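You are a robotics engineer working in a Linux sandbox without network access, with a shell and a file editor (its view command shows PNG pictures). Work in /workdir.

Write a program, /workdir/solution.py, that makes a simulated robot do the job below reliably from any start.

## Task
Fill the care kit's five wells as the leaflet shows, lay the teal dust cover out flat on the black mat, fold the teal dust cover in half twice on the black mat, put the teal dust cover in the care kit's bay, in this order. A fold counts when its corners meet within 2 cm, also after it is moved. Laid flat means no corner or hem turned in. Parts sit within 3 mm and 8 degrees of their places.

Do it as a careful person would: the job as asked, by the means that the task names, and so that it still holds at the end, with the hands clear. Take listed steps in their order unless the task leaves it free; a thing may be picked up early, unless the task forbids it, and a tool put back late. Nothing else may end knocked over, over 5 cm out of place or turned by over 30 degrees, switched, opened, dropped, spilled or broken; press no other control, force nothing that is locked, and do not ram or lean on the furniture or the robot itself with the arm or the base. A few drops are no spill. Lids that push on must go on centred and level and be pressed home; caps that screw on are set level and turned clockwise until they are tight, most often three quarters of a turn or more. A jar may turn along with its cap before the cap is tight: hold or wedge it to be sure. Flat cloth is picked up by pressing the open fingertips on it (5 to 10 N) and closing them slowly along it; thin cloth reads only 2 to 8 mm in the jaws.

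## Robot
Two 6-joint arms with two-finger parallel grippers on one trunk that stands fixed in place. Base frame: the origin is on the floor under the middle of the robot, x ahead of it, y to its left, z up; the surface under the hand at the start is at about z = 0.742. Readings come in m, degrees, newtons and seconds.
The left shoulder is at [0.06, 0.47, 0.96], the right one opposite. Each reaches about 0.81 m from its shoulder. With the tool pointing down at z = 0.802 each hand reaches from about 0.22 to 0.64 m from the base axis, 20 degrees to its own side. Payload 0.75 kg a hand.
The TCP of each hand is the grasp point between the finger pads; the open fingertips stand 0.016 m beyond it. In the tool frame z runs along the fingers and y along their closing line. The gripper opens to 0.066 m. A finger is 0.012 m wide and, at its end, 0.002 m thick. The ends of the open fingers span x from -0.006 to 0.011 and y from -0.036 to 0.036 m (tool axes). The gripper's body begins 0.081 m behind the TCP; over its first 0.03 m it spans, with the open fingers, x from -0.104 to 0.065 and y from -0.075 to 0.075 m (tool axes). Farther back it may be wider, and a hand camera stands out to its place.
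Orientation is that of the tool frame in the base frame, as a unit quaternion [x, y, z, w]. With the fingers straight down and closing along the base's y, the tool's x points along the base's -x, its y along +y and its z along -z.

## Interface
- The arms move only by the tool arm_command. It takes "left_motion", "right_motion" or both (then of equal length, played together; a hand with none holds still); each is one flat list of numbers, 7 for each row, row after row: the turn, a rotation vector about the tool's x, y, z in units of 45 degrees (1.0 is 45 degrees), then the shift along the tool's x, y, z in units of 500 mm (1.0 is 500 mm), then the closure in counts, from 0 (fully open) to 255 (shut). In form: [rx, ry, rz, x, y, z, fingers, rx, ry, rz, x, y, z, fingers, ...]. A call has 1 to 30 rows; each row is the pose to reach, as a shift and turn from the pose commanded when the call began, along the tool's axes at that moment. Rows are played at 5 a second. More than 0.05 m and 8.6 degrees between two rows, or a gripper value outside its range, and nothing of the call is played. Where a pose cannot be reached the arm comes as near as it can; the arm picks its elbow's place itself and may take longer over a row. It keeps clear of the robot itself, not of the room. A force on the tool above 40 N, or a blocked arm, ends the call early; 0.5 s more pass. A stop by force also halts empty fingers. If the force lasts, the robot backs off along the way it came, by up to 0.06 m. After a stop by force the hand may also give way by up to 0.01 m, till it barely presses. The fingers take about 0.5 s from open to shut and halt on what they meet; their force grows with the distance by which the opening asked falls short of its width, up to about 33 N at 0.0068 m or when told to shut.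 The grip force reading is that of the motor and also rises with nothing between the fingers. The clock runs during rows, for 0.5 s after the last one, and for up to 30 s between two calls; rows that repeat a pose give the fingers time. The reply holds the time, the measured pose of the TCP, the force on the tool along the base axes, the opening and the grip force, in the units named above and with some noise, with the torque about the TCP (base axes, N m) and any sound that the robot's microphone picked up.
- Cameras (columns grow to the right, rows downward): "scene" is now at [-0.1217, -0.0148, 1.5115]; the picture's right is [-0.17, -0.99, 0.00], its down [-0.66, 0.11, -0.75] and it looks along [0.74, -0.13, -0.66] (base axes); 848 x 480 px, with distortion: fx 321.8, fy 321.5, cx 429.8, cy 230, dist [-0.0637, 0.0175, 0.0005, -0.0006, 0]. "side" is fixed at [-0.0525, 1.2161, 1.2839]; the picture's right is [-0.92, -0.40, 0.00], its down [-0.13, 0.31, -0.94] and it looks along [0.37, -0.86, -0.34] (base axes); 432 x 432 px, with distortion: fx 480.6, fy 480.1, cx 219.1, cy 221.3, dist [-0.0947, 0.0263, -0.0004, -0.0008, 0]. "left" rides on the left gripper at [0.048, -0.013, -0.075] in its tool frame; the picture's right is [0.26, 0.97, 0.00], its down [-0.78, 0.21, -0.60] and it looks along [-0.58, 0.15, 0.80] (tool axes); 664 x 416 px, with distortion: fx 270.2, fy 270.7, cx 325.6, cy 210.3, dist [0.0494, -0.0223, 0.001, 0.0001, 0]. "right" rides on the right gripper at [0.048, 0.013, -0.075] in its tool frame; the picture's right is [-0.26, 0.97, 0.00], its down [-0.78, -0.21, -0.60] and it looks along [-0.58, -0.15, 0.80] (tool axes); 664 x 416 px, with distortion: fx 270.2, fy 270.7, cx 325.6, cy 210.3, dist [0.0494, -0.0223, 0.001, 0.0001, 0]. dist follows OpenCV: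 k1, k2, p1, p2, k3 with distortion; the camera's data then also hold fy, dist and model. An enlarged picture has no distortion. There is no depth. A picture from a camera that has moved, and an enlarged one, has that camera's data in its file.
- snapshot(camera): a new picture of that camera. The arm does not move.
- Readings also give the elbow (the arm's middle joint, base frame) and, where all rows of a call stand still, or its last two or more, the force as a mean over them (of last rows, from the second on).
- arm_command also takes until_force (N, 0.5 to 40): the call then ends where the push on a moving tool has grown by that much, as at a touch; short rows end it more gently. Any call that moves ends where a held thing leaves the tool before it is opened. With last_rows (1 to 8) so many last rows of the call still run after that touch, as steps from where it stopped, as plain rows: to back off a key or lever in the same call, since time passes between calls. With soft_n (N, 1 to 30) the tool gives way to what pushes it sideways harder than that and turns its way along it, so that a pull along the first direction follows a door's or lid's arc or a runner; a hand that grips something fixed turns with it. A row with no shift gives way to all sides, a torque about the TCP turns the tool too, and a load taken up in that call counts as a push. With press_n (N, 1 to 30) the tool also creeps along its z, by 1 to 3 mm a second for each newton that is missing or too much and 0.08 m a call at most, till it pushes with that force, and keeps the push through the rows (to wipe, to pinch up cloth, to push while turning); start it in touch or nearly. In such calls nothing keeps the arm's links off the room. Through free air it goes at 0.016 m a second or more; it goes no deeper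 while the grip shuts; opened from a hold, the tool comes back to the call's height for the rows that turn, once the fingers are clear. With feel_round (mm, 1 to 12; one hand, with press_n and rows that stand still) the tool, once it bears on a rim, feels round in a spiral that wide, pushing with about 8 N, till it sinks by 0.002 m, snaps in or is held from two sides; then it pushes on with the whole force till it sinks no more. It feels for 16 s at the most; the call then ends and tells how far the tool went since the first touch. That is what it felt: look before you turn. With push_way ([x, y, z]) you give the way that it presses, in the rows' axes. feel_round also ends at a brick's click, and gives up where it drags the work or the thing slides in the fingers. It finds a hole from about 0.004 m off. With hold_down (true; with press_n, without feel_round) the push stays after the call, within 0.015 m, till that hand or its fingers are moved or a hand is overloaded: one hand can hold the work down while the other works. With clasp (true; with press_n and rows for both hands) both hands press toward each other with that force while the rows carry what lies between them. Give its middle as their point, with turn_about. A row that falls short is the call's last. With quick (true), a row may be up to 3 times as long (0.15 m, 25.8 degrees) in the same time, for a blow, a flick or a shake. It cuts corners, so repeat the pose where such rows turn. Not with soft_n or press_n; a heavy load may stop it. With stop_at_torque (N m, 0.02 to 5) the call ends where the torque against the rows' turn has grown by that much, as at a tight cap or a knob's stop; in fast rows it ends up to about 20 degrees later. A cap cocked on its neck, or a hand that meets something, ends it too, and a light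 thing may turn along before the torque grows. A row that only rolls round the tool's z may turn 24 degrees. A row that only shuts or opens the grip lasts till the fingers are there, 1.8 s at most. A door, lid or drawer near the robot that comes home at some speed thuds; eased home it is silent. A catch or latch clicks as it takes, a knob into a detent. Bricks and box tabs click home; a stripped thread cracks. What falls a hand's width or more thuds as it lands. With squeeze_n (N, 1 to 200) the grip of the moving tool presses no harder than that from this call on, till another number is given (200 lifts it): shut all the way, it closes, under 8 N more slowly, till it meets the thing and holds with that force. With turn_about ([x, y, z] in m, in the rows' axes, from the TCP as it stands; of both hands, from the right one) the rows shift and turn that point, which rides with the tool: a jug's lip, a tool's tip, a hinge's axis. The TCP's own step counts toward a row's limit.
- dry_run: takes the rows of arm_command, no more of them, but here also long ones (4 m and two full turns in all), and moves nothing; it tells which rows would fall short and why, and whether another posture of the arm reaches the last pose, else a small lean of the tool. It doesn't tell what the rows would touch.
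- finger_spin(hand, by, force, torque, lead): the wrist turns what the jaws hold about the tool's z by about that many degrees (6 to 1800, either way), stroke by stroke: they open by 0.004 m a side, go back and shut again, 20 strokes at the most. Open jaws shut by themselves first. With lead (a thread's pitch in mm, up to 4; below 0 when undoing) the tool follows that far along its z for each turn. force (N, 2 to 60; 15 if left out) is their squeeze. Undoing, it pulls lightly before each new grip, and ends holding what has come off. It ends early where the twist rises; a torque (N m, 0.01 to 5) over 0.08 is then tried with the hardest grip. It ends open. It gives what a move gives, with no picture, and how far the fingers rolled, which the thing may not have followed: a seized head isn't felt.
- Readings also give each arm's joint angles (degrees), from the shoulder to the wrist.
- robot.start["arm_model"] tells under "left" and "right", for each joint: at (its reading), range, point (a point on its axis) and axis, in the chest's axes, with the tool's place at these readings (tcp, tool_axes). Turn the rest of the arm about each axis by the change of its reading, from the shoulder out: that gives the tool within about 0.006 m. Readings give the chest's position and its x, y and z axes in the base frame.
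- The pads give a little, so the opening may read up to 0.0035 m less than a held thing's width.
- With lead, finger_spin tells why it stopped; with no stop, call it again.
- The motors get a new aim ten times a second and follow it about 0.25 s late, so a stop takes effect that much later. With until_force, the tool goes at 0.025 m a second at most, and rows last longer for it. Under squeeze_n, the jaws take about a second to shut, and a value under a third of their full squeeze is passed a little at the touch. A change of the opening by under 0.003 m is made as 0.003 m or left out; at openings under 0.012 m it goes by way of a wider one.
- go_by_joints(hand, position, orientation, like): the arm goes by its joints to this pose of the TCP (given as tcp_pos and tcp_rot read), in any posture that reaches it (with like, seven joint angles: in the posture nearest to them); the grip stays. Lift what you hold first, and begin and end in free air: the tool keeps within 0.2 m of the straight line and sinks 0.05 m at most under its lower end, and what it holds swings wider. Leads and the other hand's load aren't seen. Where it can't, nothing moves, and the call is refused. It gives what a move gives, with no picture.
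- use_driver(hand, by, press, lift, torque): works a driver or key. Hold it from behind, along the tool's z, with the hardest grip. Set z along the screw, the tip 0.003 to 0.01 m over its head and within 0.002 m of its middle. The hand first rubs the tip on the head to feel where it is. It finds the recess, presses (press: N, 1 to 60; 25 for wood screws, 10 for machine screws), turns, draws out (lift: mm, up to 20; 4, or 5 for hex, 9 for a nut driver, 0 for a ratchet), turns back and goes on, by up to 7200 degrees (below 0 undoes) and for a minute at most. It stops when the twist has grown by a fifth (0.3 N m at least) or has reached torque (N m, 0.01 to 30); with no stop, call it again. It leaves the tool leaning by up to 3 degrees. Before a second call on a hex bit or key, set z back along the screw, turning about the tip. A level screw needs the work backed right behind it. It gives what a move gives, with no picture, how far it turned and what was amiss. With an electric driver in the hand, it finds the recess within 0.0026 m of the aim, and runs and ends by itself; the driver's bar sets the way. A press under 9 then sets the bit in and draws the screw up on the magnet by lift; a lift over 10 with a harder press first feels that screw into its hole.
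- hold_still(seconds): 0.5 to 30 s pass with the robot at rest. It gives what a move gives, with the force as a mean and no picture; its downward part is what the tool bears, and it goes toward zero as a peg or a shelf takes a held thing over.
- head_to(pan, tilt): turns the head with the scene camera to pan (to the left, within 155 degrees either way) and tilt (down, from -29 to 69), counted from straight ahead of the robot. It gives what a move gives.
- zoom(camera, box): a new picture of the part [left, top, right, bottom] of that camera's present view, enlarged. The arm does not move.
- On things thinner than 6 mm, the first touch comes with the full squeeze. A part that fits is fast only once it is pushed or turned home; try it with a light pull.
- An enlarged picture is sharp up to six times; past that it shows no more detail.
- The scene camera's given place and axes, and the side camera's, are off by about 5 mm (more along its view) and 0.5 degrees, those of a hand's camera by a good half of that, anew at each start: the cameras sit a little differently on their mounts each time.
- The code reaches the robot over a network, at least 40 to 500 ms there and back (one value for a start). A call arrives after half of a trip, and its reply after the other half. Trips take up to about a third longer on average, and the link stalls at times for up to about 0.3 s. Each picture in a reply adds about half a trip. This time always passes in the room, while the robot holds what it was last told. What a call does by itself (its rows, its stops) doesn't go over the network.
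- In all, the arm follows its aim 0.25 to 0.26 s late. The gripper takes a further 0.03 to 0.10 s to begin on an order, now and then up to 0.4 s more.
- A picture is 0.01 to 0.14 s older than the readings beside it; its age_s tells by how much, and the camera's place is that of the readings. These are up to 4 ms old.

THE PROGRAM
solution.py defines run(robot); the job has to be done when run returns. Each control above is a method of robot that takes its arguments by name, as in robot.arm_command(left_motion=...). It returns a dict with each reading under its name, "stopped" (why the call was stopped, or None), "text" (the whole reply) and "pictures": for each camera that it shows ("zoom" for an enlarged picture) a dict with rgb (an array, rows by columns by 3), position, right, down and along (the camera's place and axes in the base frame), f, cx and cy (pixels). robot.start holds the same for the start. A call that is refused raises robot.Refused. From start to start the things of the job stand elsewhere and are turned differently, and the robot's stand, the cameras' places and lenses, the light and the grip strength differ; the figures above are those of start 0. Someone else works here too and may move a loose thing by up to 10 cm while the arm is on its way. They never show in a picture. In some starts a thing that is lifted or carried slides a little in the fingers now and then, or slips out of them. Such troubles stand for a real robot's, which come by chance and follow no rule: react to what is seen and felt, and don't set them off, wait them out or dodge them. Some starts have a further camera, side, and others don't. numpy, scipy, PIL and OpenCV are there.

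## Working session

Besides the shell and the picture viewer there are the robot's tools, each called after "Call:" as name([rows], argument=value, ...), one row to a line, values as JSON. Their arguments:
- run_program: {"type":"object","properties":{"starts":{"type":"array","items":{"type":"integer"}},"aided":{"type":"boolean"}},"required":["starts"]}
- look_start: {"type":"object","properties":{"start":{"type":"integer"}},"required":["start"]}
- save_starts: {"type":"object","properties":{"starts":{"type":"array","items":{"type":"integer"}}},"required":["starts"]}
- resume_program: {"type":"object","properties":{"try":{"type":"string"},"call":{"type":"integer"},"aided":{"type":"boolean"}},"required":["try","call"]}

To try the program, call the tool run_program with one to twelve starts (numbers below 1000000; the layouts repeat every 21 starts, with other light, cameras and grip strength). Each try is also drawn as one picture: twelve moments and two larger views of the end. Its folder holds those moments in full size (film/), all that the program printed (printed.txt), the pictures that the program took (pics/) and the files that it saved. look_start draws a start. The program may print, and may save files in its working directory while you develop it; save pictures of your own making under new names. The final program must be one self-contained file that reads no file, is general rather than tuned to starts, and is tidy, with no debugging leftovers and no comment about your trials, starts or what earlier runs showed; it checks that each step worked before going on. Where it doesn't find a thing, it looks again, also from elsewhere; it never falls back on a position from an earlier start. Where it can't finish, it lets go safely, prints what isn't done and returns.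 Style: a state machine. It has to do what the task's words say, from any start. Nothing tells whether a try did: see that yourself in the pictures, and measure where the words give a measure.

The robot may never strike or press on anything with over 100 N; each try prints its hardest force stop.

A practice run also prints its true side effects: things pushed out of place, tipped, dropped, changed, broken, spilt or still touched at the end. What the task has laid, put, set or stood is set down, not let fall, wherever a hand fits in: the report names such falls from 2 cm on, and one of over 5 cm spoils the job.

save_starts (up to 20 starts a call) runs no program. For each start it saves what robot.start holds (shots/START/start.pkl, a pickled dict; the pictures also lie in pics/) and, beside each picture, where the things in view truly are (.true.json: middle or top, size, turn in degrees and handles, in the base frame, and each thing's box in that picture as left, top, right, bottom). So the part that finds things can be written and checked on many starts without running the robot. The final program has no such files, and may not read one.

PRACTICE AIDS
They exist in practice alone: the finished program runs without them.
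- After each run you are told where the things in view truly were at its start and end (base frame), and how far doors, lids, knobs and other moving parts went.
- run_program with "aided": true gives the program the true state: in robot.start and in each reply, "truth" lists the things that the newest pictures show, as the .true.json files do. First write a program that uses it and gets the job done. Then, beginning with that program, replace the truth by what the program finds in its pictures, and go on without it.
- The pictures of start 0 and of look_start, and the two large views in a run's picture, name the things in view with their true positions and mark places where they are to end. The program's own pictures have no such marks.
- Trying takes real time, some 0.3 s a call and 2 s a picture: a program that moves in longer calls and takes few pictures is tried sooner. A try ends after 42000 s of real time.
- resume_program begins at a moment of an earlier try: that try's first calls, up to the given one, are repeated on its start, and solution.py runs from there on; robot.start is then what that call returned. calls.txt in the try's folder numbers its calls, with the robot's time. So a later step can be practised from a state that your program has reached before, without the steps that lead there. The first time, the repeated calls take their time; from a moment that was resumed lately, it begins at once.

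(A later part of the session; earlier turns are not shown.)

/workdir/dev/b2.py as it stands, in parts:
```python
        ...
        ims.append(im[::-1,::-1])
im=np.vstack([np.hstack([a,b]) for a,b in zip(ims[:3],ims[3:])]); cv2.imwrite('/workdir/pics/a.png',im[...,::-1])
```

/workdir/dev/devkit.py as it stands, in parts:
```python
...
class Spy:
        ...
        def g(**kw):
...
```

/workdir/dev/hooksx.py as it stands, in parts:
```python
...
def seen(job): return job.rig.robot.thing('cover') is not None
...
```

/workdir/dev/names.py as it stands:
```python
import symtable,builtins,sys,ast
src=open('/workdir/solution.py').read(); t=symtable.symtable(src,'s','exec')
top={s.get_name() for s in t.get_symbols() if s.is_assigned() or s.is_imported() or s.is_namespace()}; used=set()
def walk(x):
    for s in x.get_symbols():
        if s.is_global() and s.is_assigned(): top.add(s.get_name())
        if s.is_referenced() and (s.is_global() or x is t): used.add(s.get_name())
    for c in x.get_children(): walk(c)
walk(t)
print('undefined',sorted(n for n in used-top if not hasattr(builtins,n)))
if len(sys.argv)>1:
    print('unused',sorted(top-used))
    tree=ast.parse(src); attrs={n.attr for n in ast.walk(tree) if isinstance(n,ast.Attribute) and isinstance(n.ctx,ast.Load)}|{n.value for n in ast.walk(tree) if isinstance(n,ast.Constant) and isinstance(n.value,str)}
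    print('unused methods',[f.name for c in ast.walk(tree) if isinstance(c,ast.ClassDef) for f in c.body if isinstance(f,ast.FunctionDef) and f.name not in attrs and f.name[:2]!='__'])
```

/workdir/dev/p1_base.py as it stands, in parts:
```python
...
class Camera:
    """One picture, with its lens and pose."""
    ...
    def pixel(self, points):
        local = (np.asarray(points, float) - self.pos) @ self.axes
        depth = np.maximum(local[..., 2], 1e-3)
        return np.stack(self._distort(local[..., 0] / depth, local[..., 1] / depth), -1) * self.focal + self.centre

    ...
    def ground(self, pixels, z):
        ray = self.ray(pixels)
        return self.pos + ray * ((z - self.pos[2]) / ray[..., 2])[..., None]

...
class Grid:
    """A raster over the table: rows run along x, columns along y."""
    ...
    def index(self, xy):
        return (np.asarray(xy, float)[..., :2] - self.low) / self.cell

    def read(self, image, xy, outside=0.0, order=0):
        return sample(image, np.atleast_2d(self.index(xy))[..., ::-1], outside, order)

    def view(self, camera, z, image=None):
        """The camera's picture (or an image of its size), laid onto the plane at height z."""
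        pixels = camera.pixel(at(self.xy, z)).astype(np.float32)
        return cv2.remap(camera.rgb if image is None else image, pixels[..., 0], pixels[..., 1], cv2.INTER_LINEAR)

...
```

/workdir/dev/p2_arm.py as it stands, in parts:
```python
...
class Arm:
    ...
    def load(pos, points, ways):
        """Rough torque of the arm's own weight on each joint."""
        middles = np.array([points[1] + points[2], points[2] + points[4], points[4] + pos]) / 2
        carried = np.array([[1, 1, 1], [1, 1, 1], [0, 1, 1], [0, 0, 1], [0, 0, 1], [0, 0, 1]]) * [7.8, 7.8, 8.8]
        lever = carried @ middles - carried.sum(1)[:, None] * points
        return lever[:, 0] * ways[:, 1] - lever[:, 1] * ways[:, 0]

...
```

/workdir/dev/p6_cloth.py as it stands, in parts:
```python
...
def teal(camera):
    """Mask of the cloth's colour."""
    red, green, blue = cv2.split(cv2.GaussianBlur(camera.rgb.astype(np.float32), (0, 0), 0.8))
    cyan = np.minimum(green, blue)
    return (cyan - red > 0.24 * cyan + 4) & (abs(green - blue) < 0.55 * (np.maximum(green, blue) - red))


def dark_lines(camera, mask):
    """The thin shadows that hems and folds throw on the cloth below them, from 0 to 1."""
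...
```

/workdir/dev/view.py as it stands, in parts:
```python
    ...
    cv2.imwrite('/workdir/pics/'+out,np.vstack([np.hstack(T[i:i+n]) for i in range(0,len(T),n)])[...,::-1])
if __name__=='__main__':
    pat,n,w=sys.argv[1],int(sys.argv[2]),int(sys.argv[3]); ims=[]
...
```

```bash
cd /workdir/dev; cat > t8.py <<'E'
import sys,glob,view,cv2,numpy as np
src=''.join(open(f).read() for f in sorted(glob.glob('p[1-7]*.py'))); exec(src)
def hook(*a): pass
def cam_of(e):
    c=Camera.__new__(Camera); c.__dict__.update(e); return c
def entries(runs,pat):
    for r in runs:
        for e in view.load(r,pat):
            if e.get('C') is not None: yield r.split('start')[1],e,cam_of(e)
if __name__=='__main__':
    runs=[d.split('/')[-1] for d in sorted(glob.glob('/workdir/runs/123_*'))]; T=[]; seen=set()
    for s,e,cam in entries(runs,sys.argv[1]):
        if s in seen: continue
        seen.add(s); C=e['C']; c=C[:,:2].mean(0); g=Grid(c-.06,c+.06,.0004); z=.748
        im=g.view(cam,z); L=g.view(cam,z,dark_lines(cam,teal(cam))); im2=np.repeat((255-255*L)[...,None],3,2).astype(np.uint8); im2[g.view(cam,z,teal(cam).astype(np.uint8))==0]=200
        k=0 if e['far']=='left' else 2
        for i,p in enumerate(C):
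            q=g.index(cam.ground(cam.pixel(p),z)); cv2.circle(im2,(int(q[1]),int(q[0])),2,(255,0,0) if i==k else (0,0,255),-1)
        cv2.putText(im,s,(3,13),0,.45,(255,0,0),1); T.append(np.hstack([im,im2])[:300,:600])
    T=[cv2.resize(t,(600,300)) for t in T]
    cv2.imwrite('/workdir/pics/a.png',np.vstack([np.hstack(T[i:i+3]) for i in range(0,12,3)])[...,::-1])
E
python3 t8.py '^close$'
```

```text
(no output)
```

```bash
cd /workdir/dev; ls; wc -l p*.py; cat mk.sh; cat p8c_fold.py
```

```text
004_start0.pkl
004_start3.pkl
a1.py
a2.py
a3.py
a4.py
a5.py
a6.py
a7.py
an86.py
an86b.py
b1.py
b10.py
b11.py
b12.py
b13.py
b14.py
b2.py
b3.py
b4.py
b5.py
b6.py
b7.py
b8.py
b9.py
cache
corners.py
crop.py
cur.py
devkit.py
drawc.py
dry.py
e1.py
e2.py
e3.py
e4.py
e5.py
e6.py
e7.py
edge0.py
exp1.py
exp10.py
exp11.py
exp12.py
exp13.py
exp14.py
exp15.py
exp16.py
exp17.py
exp18.py
exp19.py
exp2.py
exp20.py
exp21.py
exp22.py
exp23.py
exp24.py
exp25.py
exp26.py
exp27.py
exp28.py
exp29.py
exp3.py
exp30.py
exp31.py
exp32.py
exp33.py
exp34.py
exp35.py
exp36.py
exp37.py
exp38.py
exp39.py
exp4.py
exp40.py
exp41.py
exp42.py
exp43.py
exp44.py
exp45.py
exp47.py
exp48.py
exp49.py
exp5.py
exp51.py
exp52.py
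exp53.py
exp54.py
exp55.py
exp56.py
exp57.py
exp58.py
exp59.py
exp6.py
exp60.py
exp61.py
exp62.py
exp63.py
exp7.py
exp8.py
exp9.py
expa.py
expq.py
flat.py
hem1.py
hooksm.py
hooksx.py
insp.py
jl.py
jl2.py
kin0.py
last.sh
lays.sh
lays2.py
lib0.py
mk.sh
mock.py
mock10.py
mock13.py
mock15.py
mock23.py
mock32.py
mock34.py
mock39.py
mock40.py
mock45.py
mock47.py
mock48.py
mock50.py
mock51.py
mock52.py
mock8.py
mock9.py
mockq.py
names.py
off.py
old
old_p7_083.txt
old_p7_085.txt
old_p7_Q.txt
old_p7_V10.txt
old_p7_X.txt
old_p7s_Q.txt
old_p8_083.txt
old_p8_085.txt
old_p8_Q.txt
old_p8_Q2.txt
old_p8_X.txt
old_p8_jib.txt
old_p8c_MM1.txt
old_p8c_MM4.txt
old_p8c_V10.txt
old_p8c_V12.txt
old_p8c_V13.txt
old_p8c_V9.txt
old_p8c_V9b.txt
old_p8c_X2.txt
old_p8c_X3.txt
p1_base.py
p2_arm.py
p3_survey.py
p4_plan.py
p5_items.py
p6_cloth.py
p7_moves.py
p7_pinch.py
p7_stroke.py
p8a_items.py
p8b.txt
p8b_spread.py
p8c_fold.py
pk.py
post.sh
run10.py
run8.py
run9.py
seq.sh
t.py
t1.py
t2.py
t3.py
t4.py
t5.py
t6.py
t7.py
t8.py
view.py
vis0.py
   168 p1_base.py
   331 p2_arm.py
   181 p3_survey.py
   139 p4_plan.py
   238 p5_items.py
   190 p6_cloth.py
   119 p7_moves.py
   237 p7_pinch.py
    75 p7_stroke.py
   364 p8a_items.py
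   174 p8b_spread.py
   326 p8c_fold.py
    12 pk.py
  2554 total
#!/bin/sh
cd /workdir/dev; cat p[0-8]*.py devkit.py "$@" > ../solution.py; python3 -m py_compile ../solution.py && echo built
python3 names.py
    # ------------------------------------------------------------ folding and stowing

    def see_folded(self, size, tag):
        """The cloth's outline, which has to be about a rectangle of this size."""
        self.park()
        cloth = self.see_cloth(tag)
        sides = cloth.rectangle()[2]
        if abs(sides - size).max() > 0.07 or not 0.75 < cloth.area / size.prod() < 1.45:
            raise Trouble("the dust cover has come out of its fold")
        return cloth

    def take_best(self, options):
        """Pinches in the best of these ways that keeps the hands apart; returns the pinches, or None after a miss."""
        choices = sorted(itertools.product(*options.values()), key=lambda plans: sum(plan.cost for plan in plans))
        for plans in choices:
            if len(plans) == 1 or between_hands(plans[0].pose(), plans[1].pose(), plans[0].opening) > 0.02:
                pinches = dict(zip(options, plans))
                return pinches if self.take(pinches, 3) else None
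        raise Trouble("the hands cannot pinch the dust cover where it lies")

    def drape(self, pinches, goal, facing, hang):
        """Lifts the ridge between two pinches till both halves hang, and draws them over the table's edge onto the mat.

        The ridge ends at the goal, facing this way.
        """
        rig, toward = self.rig, way(facing)
        start = (rig["left"].tip + rig["right"].tip)[:2] / 2
        turn = wrap(facing + 90 - heading(pinches["left"].point - pinches["right"].point))
        first, edge = turn - facing, goal - toward * (goal[0] - BEFORE_TABLE) / toward[0]
        carry(rig, held_path(rig, pinches, [(start, 0.1, 0)]), 0.1)
        hook("ridge", self, "half", pinches)
        carry(rig, held_path(rig, pinches, [(start + share * (edge - start), hang + 0.05, share * first)
                                            for share in np.linspace(0, 1, 9)]), 0.11)
        rig.wait(0.6)
        hook("pairs", self, "hanging")
        carry(rig, held_path(rig, pinches, [(edge + share * (goal - edge), rise * hang, np.interp(share, [0.2, 0.7], [first, turn]))
                                            for share, rise in DRAPE]), 0.09)
        hook("pairs", self, "laid")

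    def leave_fold(self, aways, opening):
        """Lets go of the fold, and moves the hands apart."""
        rig = self.rig
        apart = unit(rig["left"].tip - rig["right"].tip)[:2]
        let_go(rig, dict.fromkeys(HANDS, aways), opening)
        rig.move({name: [leaned(rig[name], rig[name].tip + at(0.03 * SIDE[name] * apart, 0.02), rig[name].pose[1])] for name in HANDS})

    def fold_once(self):
        """Both hands pinch up the line midway between the long hems, and lay the halves down with their hems toward the robot."""
        rig, cloth = self.rig, self.cloth
        self.far, self.ironed = "left" if self.mat.centre[1] > 0 else "right", False
        side, box, corners, options = SIDE[self.far], cloth.box(), cloth.corners(), {}
        across, along = unit(box[1] - box[0]), unit(box[0] - box[3])
        for name, ends in zip(HANDS, (corners[:2], corners[:1:-1])):
            out = SIDE[name] * along
            hems = [cloth.edge(end - 0.06 * out, sign * across) for end, sign in zip(ends, (-1, 1))]
            middle = cloth.edge(np.mean(hems, 0) + 0.06 * out - STAGGER * across, out)
            plans = pinch_options(rig[name], middle - INSET * out, heading(across), 0.052, (1, 1), 0, self.blocks)
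            options[name] = list(itertools.islice(plans, 3))
        hook("flat", self)
        pinches = self.take_best(options)
        if pinches is None:
            return "inspect"
        hook("ridge", self, "ridge", pinches)
        self.drape(pinches, CREASE_AT * [1, side], side * STRIP_TURN, 0.135)
        self.tail = CREASE_AT * [1, side] - 0.15 * way(side * STRIP_TURN)
        self.leave_fold(way(side * STRIP_TURN), 0.04)
        return "bare_hem"

    def see_strip(self):
        """The middles of the strip's closed edge and of its hems, and the way from the former to the latter."""
        cloth = self.see_folded(STRIP, "strip")
        middle, along, sides = cloth.rectangle()
        along = along * np.sign(along[1])
        out, points = normal_of(along), []
        for sign in (-1, 1):
            ends = [cloth.edge(middle + 0.04 * sign * out + end * sides[1] / 2 * along, end * along) for end in (-1, 1)]
            points.append(cloth.edge(np.mean(ends, 0) + 0.03 * sign * out, sign * out))
        hook("strip", self, along, out, points)
        return *points, out

    def see_bare(self, hem, out, aside):
        """How much of the lower hem lies bare, so far to the left and to the right of its middle."""
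        spots = {name: hem - SIDE[name] * aside * normal_of(out) for name in HANDS}
        camera = self.rig.enlarge(at([spot + a * normal_of(out) + b * out for spot in spots.values()
                                      for a in (-0.04, 0.04) for b in (-0.05, 0.04)], MAT_Z))
        bare = {name: hem_band(camera, spot, out)[1] for name, spot in spots.items()}
        hook("bared", self, camera, bare)
        return bare

    def bare_hem(self):
        """Both hands slide the strip's upper layer toward the closed edge, till a narrow band of the lower one lies bare."""
        rig, (crease, hem, out) = self.rig, self.see_strip()
        bare, draws = self.see_bare(hem, out, 0.06), {}
        for name in HANDS:
            spot = crease + DRAW_INSET * out - SIDE[name] * DRAW_APART * normal_of(out)
            draws[name] = next(pinch_options(rig[name], spot, heading(out) + 90, DRAW_OPENING, (2, 2), 0, self.blocks), None)
        if min(bare.values()) < BARING - 0.0015 and None not in draws.values():
            travel(rig, {name: plan.pose(0.03) for name, plan in draws.items()}, self.blocks, DRAW_OPENING)
            touch_down(rig, draws)
            for _ in range(4):
                short = {name: BARING - width + 0.001 * (not width) for name, width in bare.items() if width < BARING - 0.001}
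                if short:
                    draw_back(rig, draws, {name: -(lack + 0.0005) * out for name, lack in short.items()})
                    bare = self.see_bare(hem, out, 0.06)
            rig.move({name: [lifted(rig[name], rig[name].pose, MAT_Z + 0.06)] for name in HANDS}, 0.06)
        return "fold_twice"

    def set_on_band(self, name, plan, out):
        """Presses the fingertips down on the bare band, and sets them anew till they are just outside the upper hem."""
        rig = self.rig
        for _ in range(5):
            touch_down(rig, {name: plan}, HEM_PRESS)
            short = HEM_LEAD - finger_lead(rig.look(name), plan, out).mean()
            hook("note", "lead", round((HEM_LEAD - short) * 1e3, 1))
            if abs(short) < 0.0013:
                return
            rig.move({name: [plan.pose(0.022)]}, 0.06)
            plan.point = plan.point + np.clip(0.8 * short, -0.006, 0.006) * out
        touch_down(rig, {name: plan}, HEM_PRESS)

    def fold_twice(self):
        """One hand pinches both hems at their middle, from the bare band; the other the closed edge opposite. Then they drape it."""
        rig, far, near, (crease, hem, out) = self.rig, self.far, OTHER[self.far], self.see_strip()
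        hook("ends", self, hem, out)
        bare = min(self.see_bare(hem, out, HEM_OPENING / 2).values())
        if not 0.004 < bare < 0.015:
            raise Trouble("the hems of the first fold do not lie as they should")
        hems = Pinch(hem - (bare + HEM_INSET) * out, heading(-out), HEM_TILT, HEM_OPENING, (1, 1))
        pinches = {near: hems, far: Pinch(crease + CREASE_INSET * out, heading(-out), 0, HEM_OPENING, (2, 2))}
        travel(rig, {near: hems.pose(0.025)}, self.blocks, HEM_OPENING)
        hems.point = hem_band(rig.look(near), hem, out)[0] - (bare + HEM_INSET) * out
        self.set_on_band(near, hems, out)
        travel(rig, {far: pinches[far].pose(0.035)}, self.blocks, HEM_OPENING)
        touch_down(rig, {far: pinches[far]}, HEM_PRESS)
        gather(rig, pinches, HEM_PRESS)
        hook("undrawn", self)
        lift_pinch(rig, pinches)
        hook("ridge", self, "ridge2", pinches)
        if rig[near].opening < FOUR_LAYERS or not holds(rig[far]):
            raise Trouble("a pinch has missed a layer")
        toward = way(self.spine_way())
        self.drape(pinches, PACKET_FROM + [abs(toward) @ [PACKET[1], PACKET[0] / 2], 0.04 * toward[1]], self.spine_way(), 0.19)
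        self.tail = rig[near].tip[:2] - 0.19 * toward
        return "take_spine"

    def spine_way(self):
        """The way that the packet's spine is to face: toward the case, as far as the mat leaves room behind it."""
        return np.interp(self.mat.centre[1], [-0.18, -0.08, 0.07], [-5, -15, -37])

    def plan_handover(self):
        """The left hand's pose, leaning out of the way, and the right hand's pinch beside it at the middle of the spine."""
        left, right = self.rig["left"], self.rig["right"]
        along = unit(left.tip - right.tip)[:2]
        point = (left.tip + right.tip)[:2] / 2 - 0.009 * normal_of(along)
        plans = list(pinch_options(right, point, heading(along) + 90, SPINE_OPENING, (0, 4), 0.85, self.blocks))
        for lean, plan in itertools.product(range(0, 50, 5), plans):
            pose = leaned(left, left.tip + 0.01 * UP, rot(at(normal_of(along), 0.0) * math.radians(lean)) @ left.pose[1], 0.585)
            if min(between_hands(pose, plan.pose(rise), 0.01) for rise in (0.0, 0.04)) > 0.014:
                try:
                    self.rig.trace({"right": self.trail_path(plan)}, 0.2, 60, {"right": right.posture(*plan.pose())})
                    hook("note", "handover", lean, plan.azimuth, plan.tilt)
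                    return pose, plan
                except Trouble:
                    continue
        raise Trouble("the right hand cannot take the packet over")

    def grip_spine(self, plan, force=0.0):
        """Lowers the right hand's jaws astride the raised spine and shuts them; False unless they hold all its layers."""
        rig = self.rig
        rig.move({"right": [plan.pose(0.04)]}, 0.06, opening=plan.opening)
        if force:
            touch_down(rig, {"right": plan}, force)
            gather(rig, {"right": plan}, force)
        else:
            rig.move({"right": [plan.pose(0.002)]}, 0.04)
        for opening in np.linspace(plan.opening, 0.0, 3)[1:] if not force else ():
            rig.follow({"right": [rig["right"].q] + [rig["right"].nearest(*plan.pose(0.002, width), rig["right"].q)
                                                     for width in np.linspace(rig["right"].opening, opening, 5)[1:]]}, opening)
        rig.jaws(["right"], 0.0)
        hook("spine", self, "shut")
        return rig["right"].opening > FOUR_LAYERS

    def take_spine(self):
        """While the left hand keeps the spine up, the right one pinches its middle, so that it stands there; then both let go."""
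        rig = self.rig
        hook("stack", self, "draped")
        pose, self.spine = self.plan_handover()
        let_go(rig, {"right": np.zeros(2)}, 0.024)
        carry(rig, {"left": [pose]}, 0.04)
        self.hover_over_spine()
        self.grip_spine(self.spine)
        draw_out(rig, ["left"], 0.02)
        self.park(["left"])
        hook("stack", self, "handed")
        rig.jaws(["right"], 0.024, 5)
        rig.move({"right": [self.spine.pose(0.045)]}, 0.04)
        return "stow"

    def hover_over_spine(self):
        """Turns the right hand as its pinch on the spine needs it, well away from the left hand, and then brings it there."""
        rig, (pos, axes) = self.rig, self.spine.pose(0.04)
        aside = pos + at(0.07 * unit(pos - rig["left"].tip)[:2], 0.02), axes
        travel(rig, {"right": aside}, self.blocks, self.spine.opening, 0.83)
        rig.move({"right": [(pos, axes)]}, 0.08)

    def trail_path(self, plan):
        """Poses that lead the packet by this pinch on its spine low over the rim and squarely into the bay."""
        end, start, out, paths = self.kit.bay + SPINE_IN_BAY, plan.shut(), way(self.spine_way()), []
        shares = np.linspace(0, 1, 25)[:, None]
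        for swerve in np.arange(0.0, 0.13, 0.01):
            knots = start, start + 0.09 * out, end + [swerve, 0.5 * (start[1] - end[1])], end
            spots = sum(math.comb(3, k) * shares ** k * (1 - shares) ** (3 - k) * knot for k, knot in enumerate(knots))
            tail, turns = start - TRAIL * out, []
            for spot in spots:
                tail = spot - TRAIL * unit(spot - tail)
                turns.append(wrap(heading(spot - tail) - heading(out)))
            paths.append((abs(wrap(heading(out) + turns[-1] + 97)), swerve, spots, turns))
        *_, spots, turns = min(paths)
        hook("note", "swerve", *_)
        turns = np.array(turns) * wrap(-90 - heading(out)) / turns[-1]
        heights = np.minimum(np.interp(spots[:, 1] - self.kit.bay[1], *INTO_BAY), 0.02 + 0.8 * length(spots - start))
        return [leaned(self.rig["right"], at(spot, MAT_Z + height),
                       rot([math.radians(BAY_LEAN) * max(0.0, 2 * share - 1), 0, 0])
                       @ attitude(plan.azimuth + turn, plan.tilt * max(0.0, 1 - 2 * share)), 0.58)
                for spot, height, turn, share in zip(spots, heights, turns, shares[:, 0])]

    def squaring(self, end):
        """How far along x the packet's way has to end from this pose, for its tail to come in squarely behind the hand."""
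        tip, (x, y) = self.rig["right"].tip, self.kit.bay
        cloth = find_cloth(self.rig.enlarge(at([[x + a, y + b] for a in (-0.2, 0.2) for b in (-0.02, 0.28)], MAT_Z)), MAT_Z + 0.02)
        tail = [] if cloth is None else cloth.grid.xy[cloth.mask & (cloth.grid.xy[..., 1] > tip[1] + 0.13)]
        if len(tail) < 1000:
            return 0.0
        goal = np.clip(tip[0] + 0.9 * (tail[:, 0].mean() - tip[0]), x - 0.06, x + 0.05)
        hook("note", "squaring", tip.round(3), tail.mean(0).round(3), goal - (end[0] + end[1] @ TIP)[0])
        return goal - (end[0] + end[1] @ TIP)[0]

    def stow(self):
        """The right hand takes the packet by its spine and trails it into the bay, so that the corners stay stacked."""
        rig = self.rig
        self.park()
        hook("stack", self, "mat")
        self.see_kit()
        travel(rig, {"right": self.spine.pose(0.045)}, self.blocks, self.spine.opening)
        self.spine.point = self.spine.point - 0.002 * way(self.spine_way())
        for self.spine.opening in (0.056, 0.06, 0.064):
            if self.grip_spine(self.spine, REGRIP):
                break
            rig.jaws(["right"], 0.024, 5)
        else:
            raise Trouble("the fingers do not get hold of the whole packet")
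        hook("stack", self, "regripped")
        path = self.trail_path(self.spine)
        half = int(np.argmin([abs(pos[1] - self.kit.bay[1]) for pos, _ in path]))
        carry(rig, {"right": path[:half + 1]}, 0.09)
        hook("stack", self, "half")
        shifts = np.linspace(0, self.squaring(path[-1]), len(path) - half)
        carry(rig, {"right": [(pos + [shift, 0, 0], axes) for shift, (pos, axes) in zip(shifts, path[half:])]}, 0.07)
        hook("stack", self, "laid")
        self.tail = self.kit.bay + [0.07 * SIDE[OTHER[self.far]], 0.1]
        let_go(rig, {"right": np.array([0.0, 1.0])}, 0.02)
        self.park()
        hook("bay", self)
        hook("stack", self, "bay")
        return "tidy"

    def see_corner(self):
        """A close picture, from straight above, of the packet's loose corners in the bay; and their hems' outward ways."""
        rig, outs, axes = self.rig, np.array([[0.0, 1.0], [-SIDE[self.far], 0.0]]), attitude(-90)
        eye = at(self.kit.bay + [-0.02, 0.11] + 0.105 * outs[1], MAT_Z + 0.2)
        travel(rig, {"right": leaned(rig["right"], eye + axes @ (TIP - CAMERA_PLACE), axes, 0.585)}, self.blocks, 0.0)
        view = rig.look("right")
        cloth = find_cloth(view, BAY_Z)
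        if cloth is None:
            raise Trouble("the dust cover is not in the bay")
        corner = cloth.points[np.argmax(cloth.points @ outs.sum(0))]
        camera = rig.enlarge(at([corner + [a, b] @ outs for a in (-0.09, 0.03) for b in (-0.09, 0.03)], BAY_Z), 0, view)
        hook("close", self, view, camera)
        return camera, outs

    def nudge(self, corner, outs, shift):
        """Presses the packet's top layer near this corner, and slides it by the shift; outs are its hems' outward ways."""
        rig, blocks = self.rig, [block for block in self.blocks if block.aside(corner) > 0]
        spot = corner - 0.032 * outs[0] - 0.036 * outs[1]
        plan = next(pinch_options(rig["right"], spot, heading(outs[1]), DRAW_OPENING, (5, 5), 0, blocks), None)
        if plan is None:
            raise Trouble("the right hand cannot reach the packet's corner")
        travel(rig, {"right": plan.pose(0.055)}, self.blocks, DRAW_OPENING)
        touch_down(rig, {"right": plan}, 0.6 * PRESS)
        draw_back(rig, {"right": plan}, {"right": shift})
        rig.move({"right": [plan.pose(0.06)]}, 0.06)

    def leave_cloth(self):
        """After a fold that has gone wrong."""
        self.put_down(HANDS)
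        return "unfold"

    def unfold(self):
        """Pinches the top layer of the folded cloth near its loose corners, so that it falls open when lifted."""
        self.park()
        cloth, options = self.see_cloth("unfold"), []
        blocks = [block for block in self.blocks if block.aside(cloth.centre) > 0]
        for corner, name, jaw_way in itertools.product(cloth.corners(), HANDS, range(0, 180, 30)):
            spot = corner + 0.06 * unit(cloth.centre - corner)
            for plan in itertools.islice(pinch_options(self.rig[name], spot, jaw_way, 0.05, (3, 3), 0, blocks), 1):
                missed = sum(length(point - spot) < 0.03 for point in self.missed)
                options.append((0.3 * plan.cost + missed + 20 * length(spot - self.tail), name, plan))
        if not options:
            raise Trouble("no hand can pinch the dust cover where it lies")
        _, name, plan = min(options, key=lambda option: option[0])
        if not self.take({name: plan}, 2):
            return "unfold"
        self.holder = name
        carry(self.rig, {name: [upright(self.rig[name], at(plan.point, 1.05), plan.azimuth)]}, 0.15)
        return "trail"

    def recover(self):
        """After a slip: trails what one hand still holds, or else looks afresh."""
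        held = [name for name in HANDS if holds(self.rig[name])]
        if not held:
            self.put_down(HANDS)
            return "inspect"
        self.holder = held[0] if len(held) == 1 else self.far or held[0]
        let_go(self.rig, {OTHER[self.holder]: np.zeros(2)})
        self.park([OTHER[self.holder]])
        return "trail"
```

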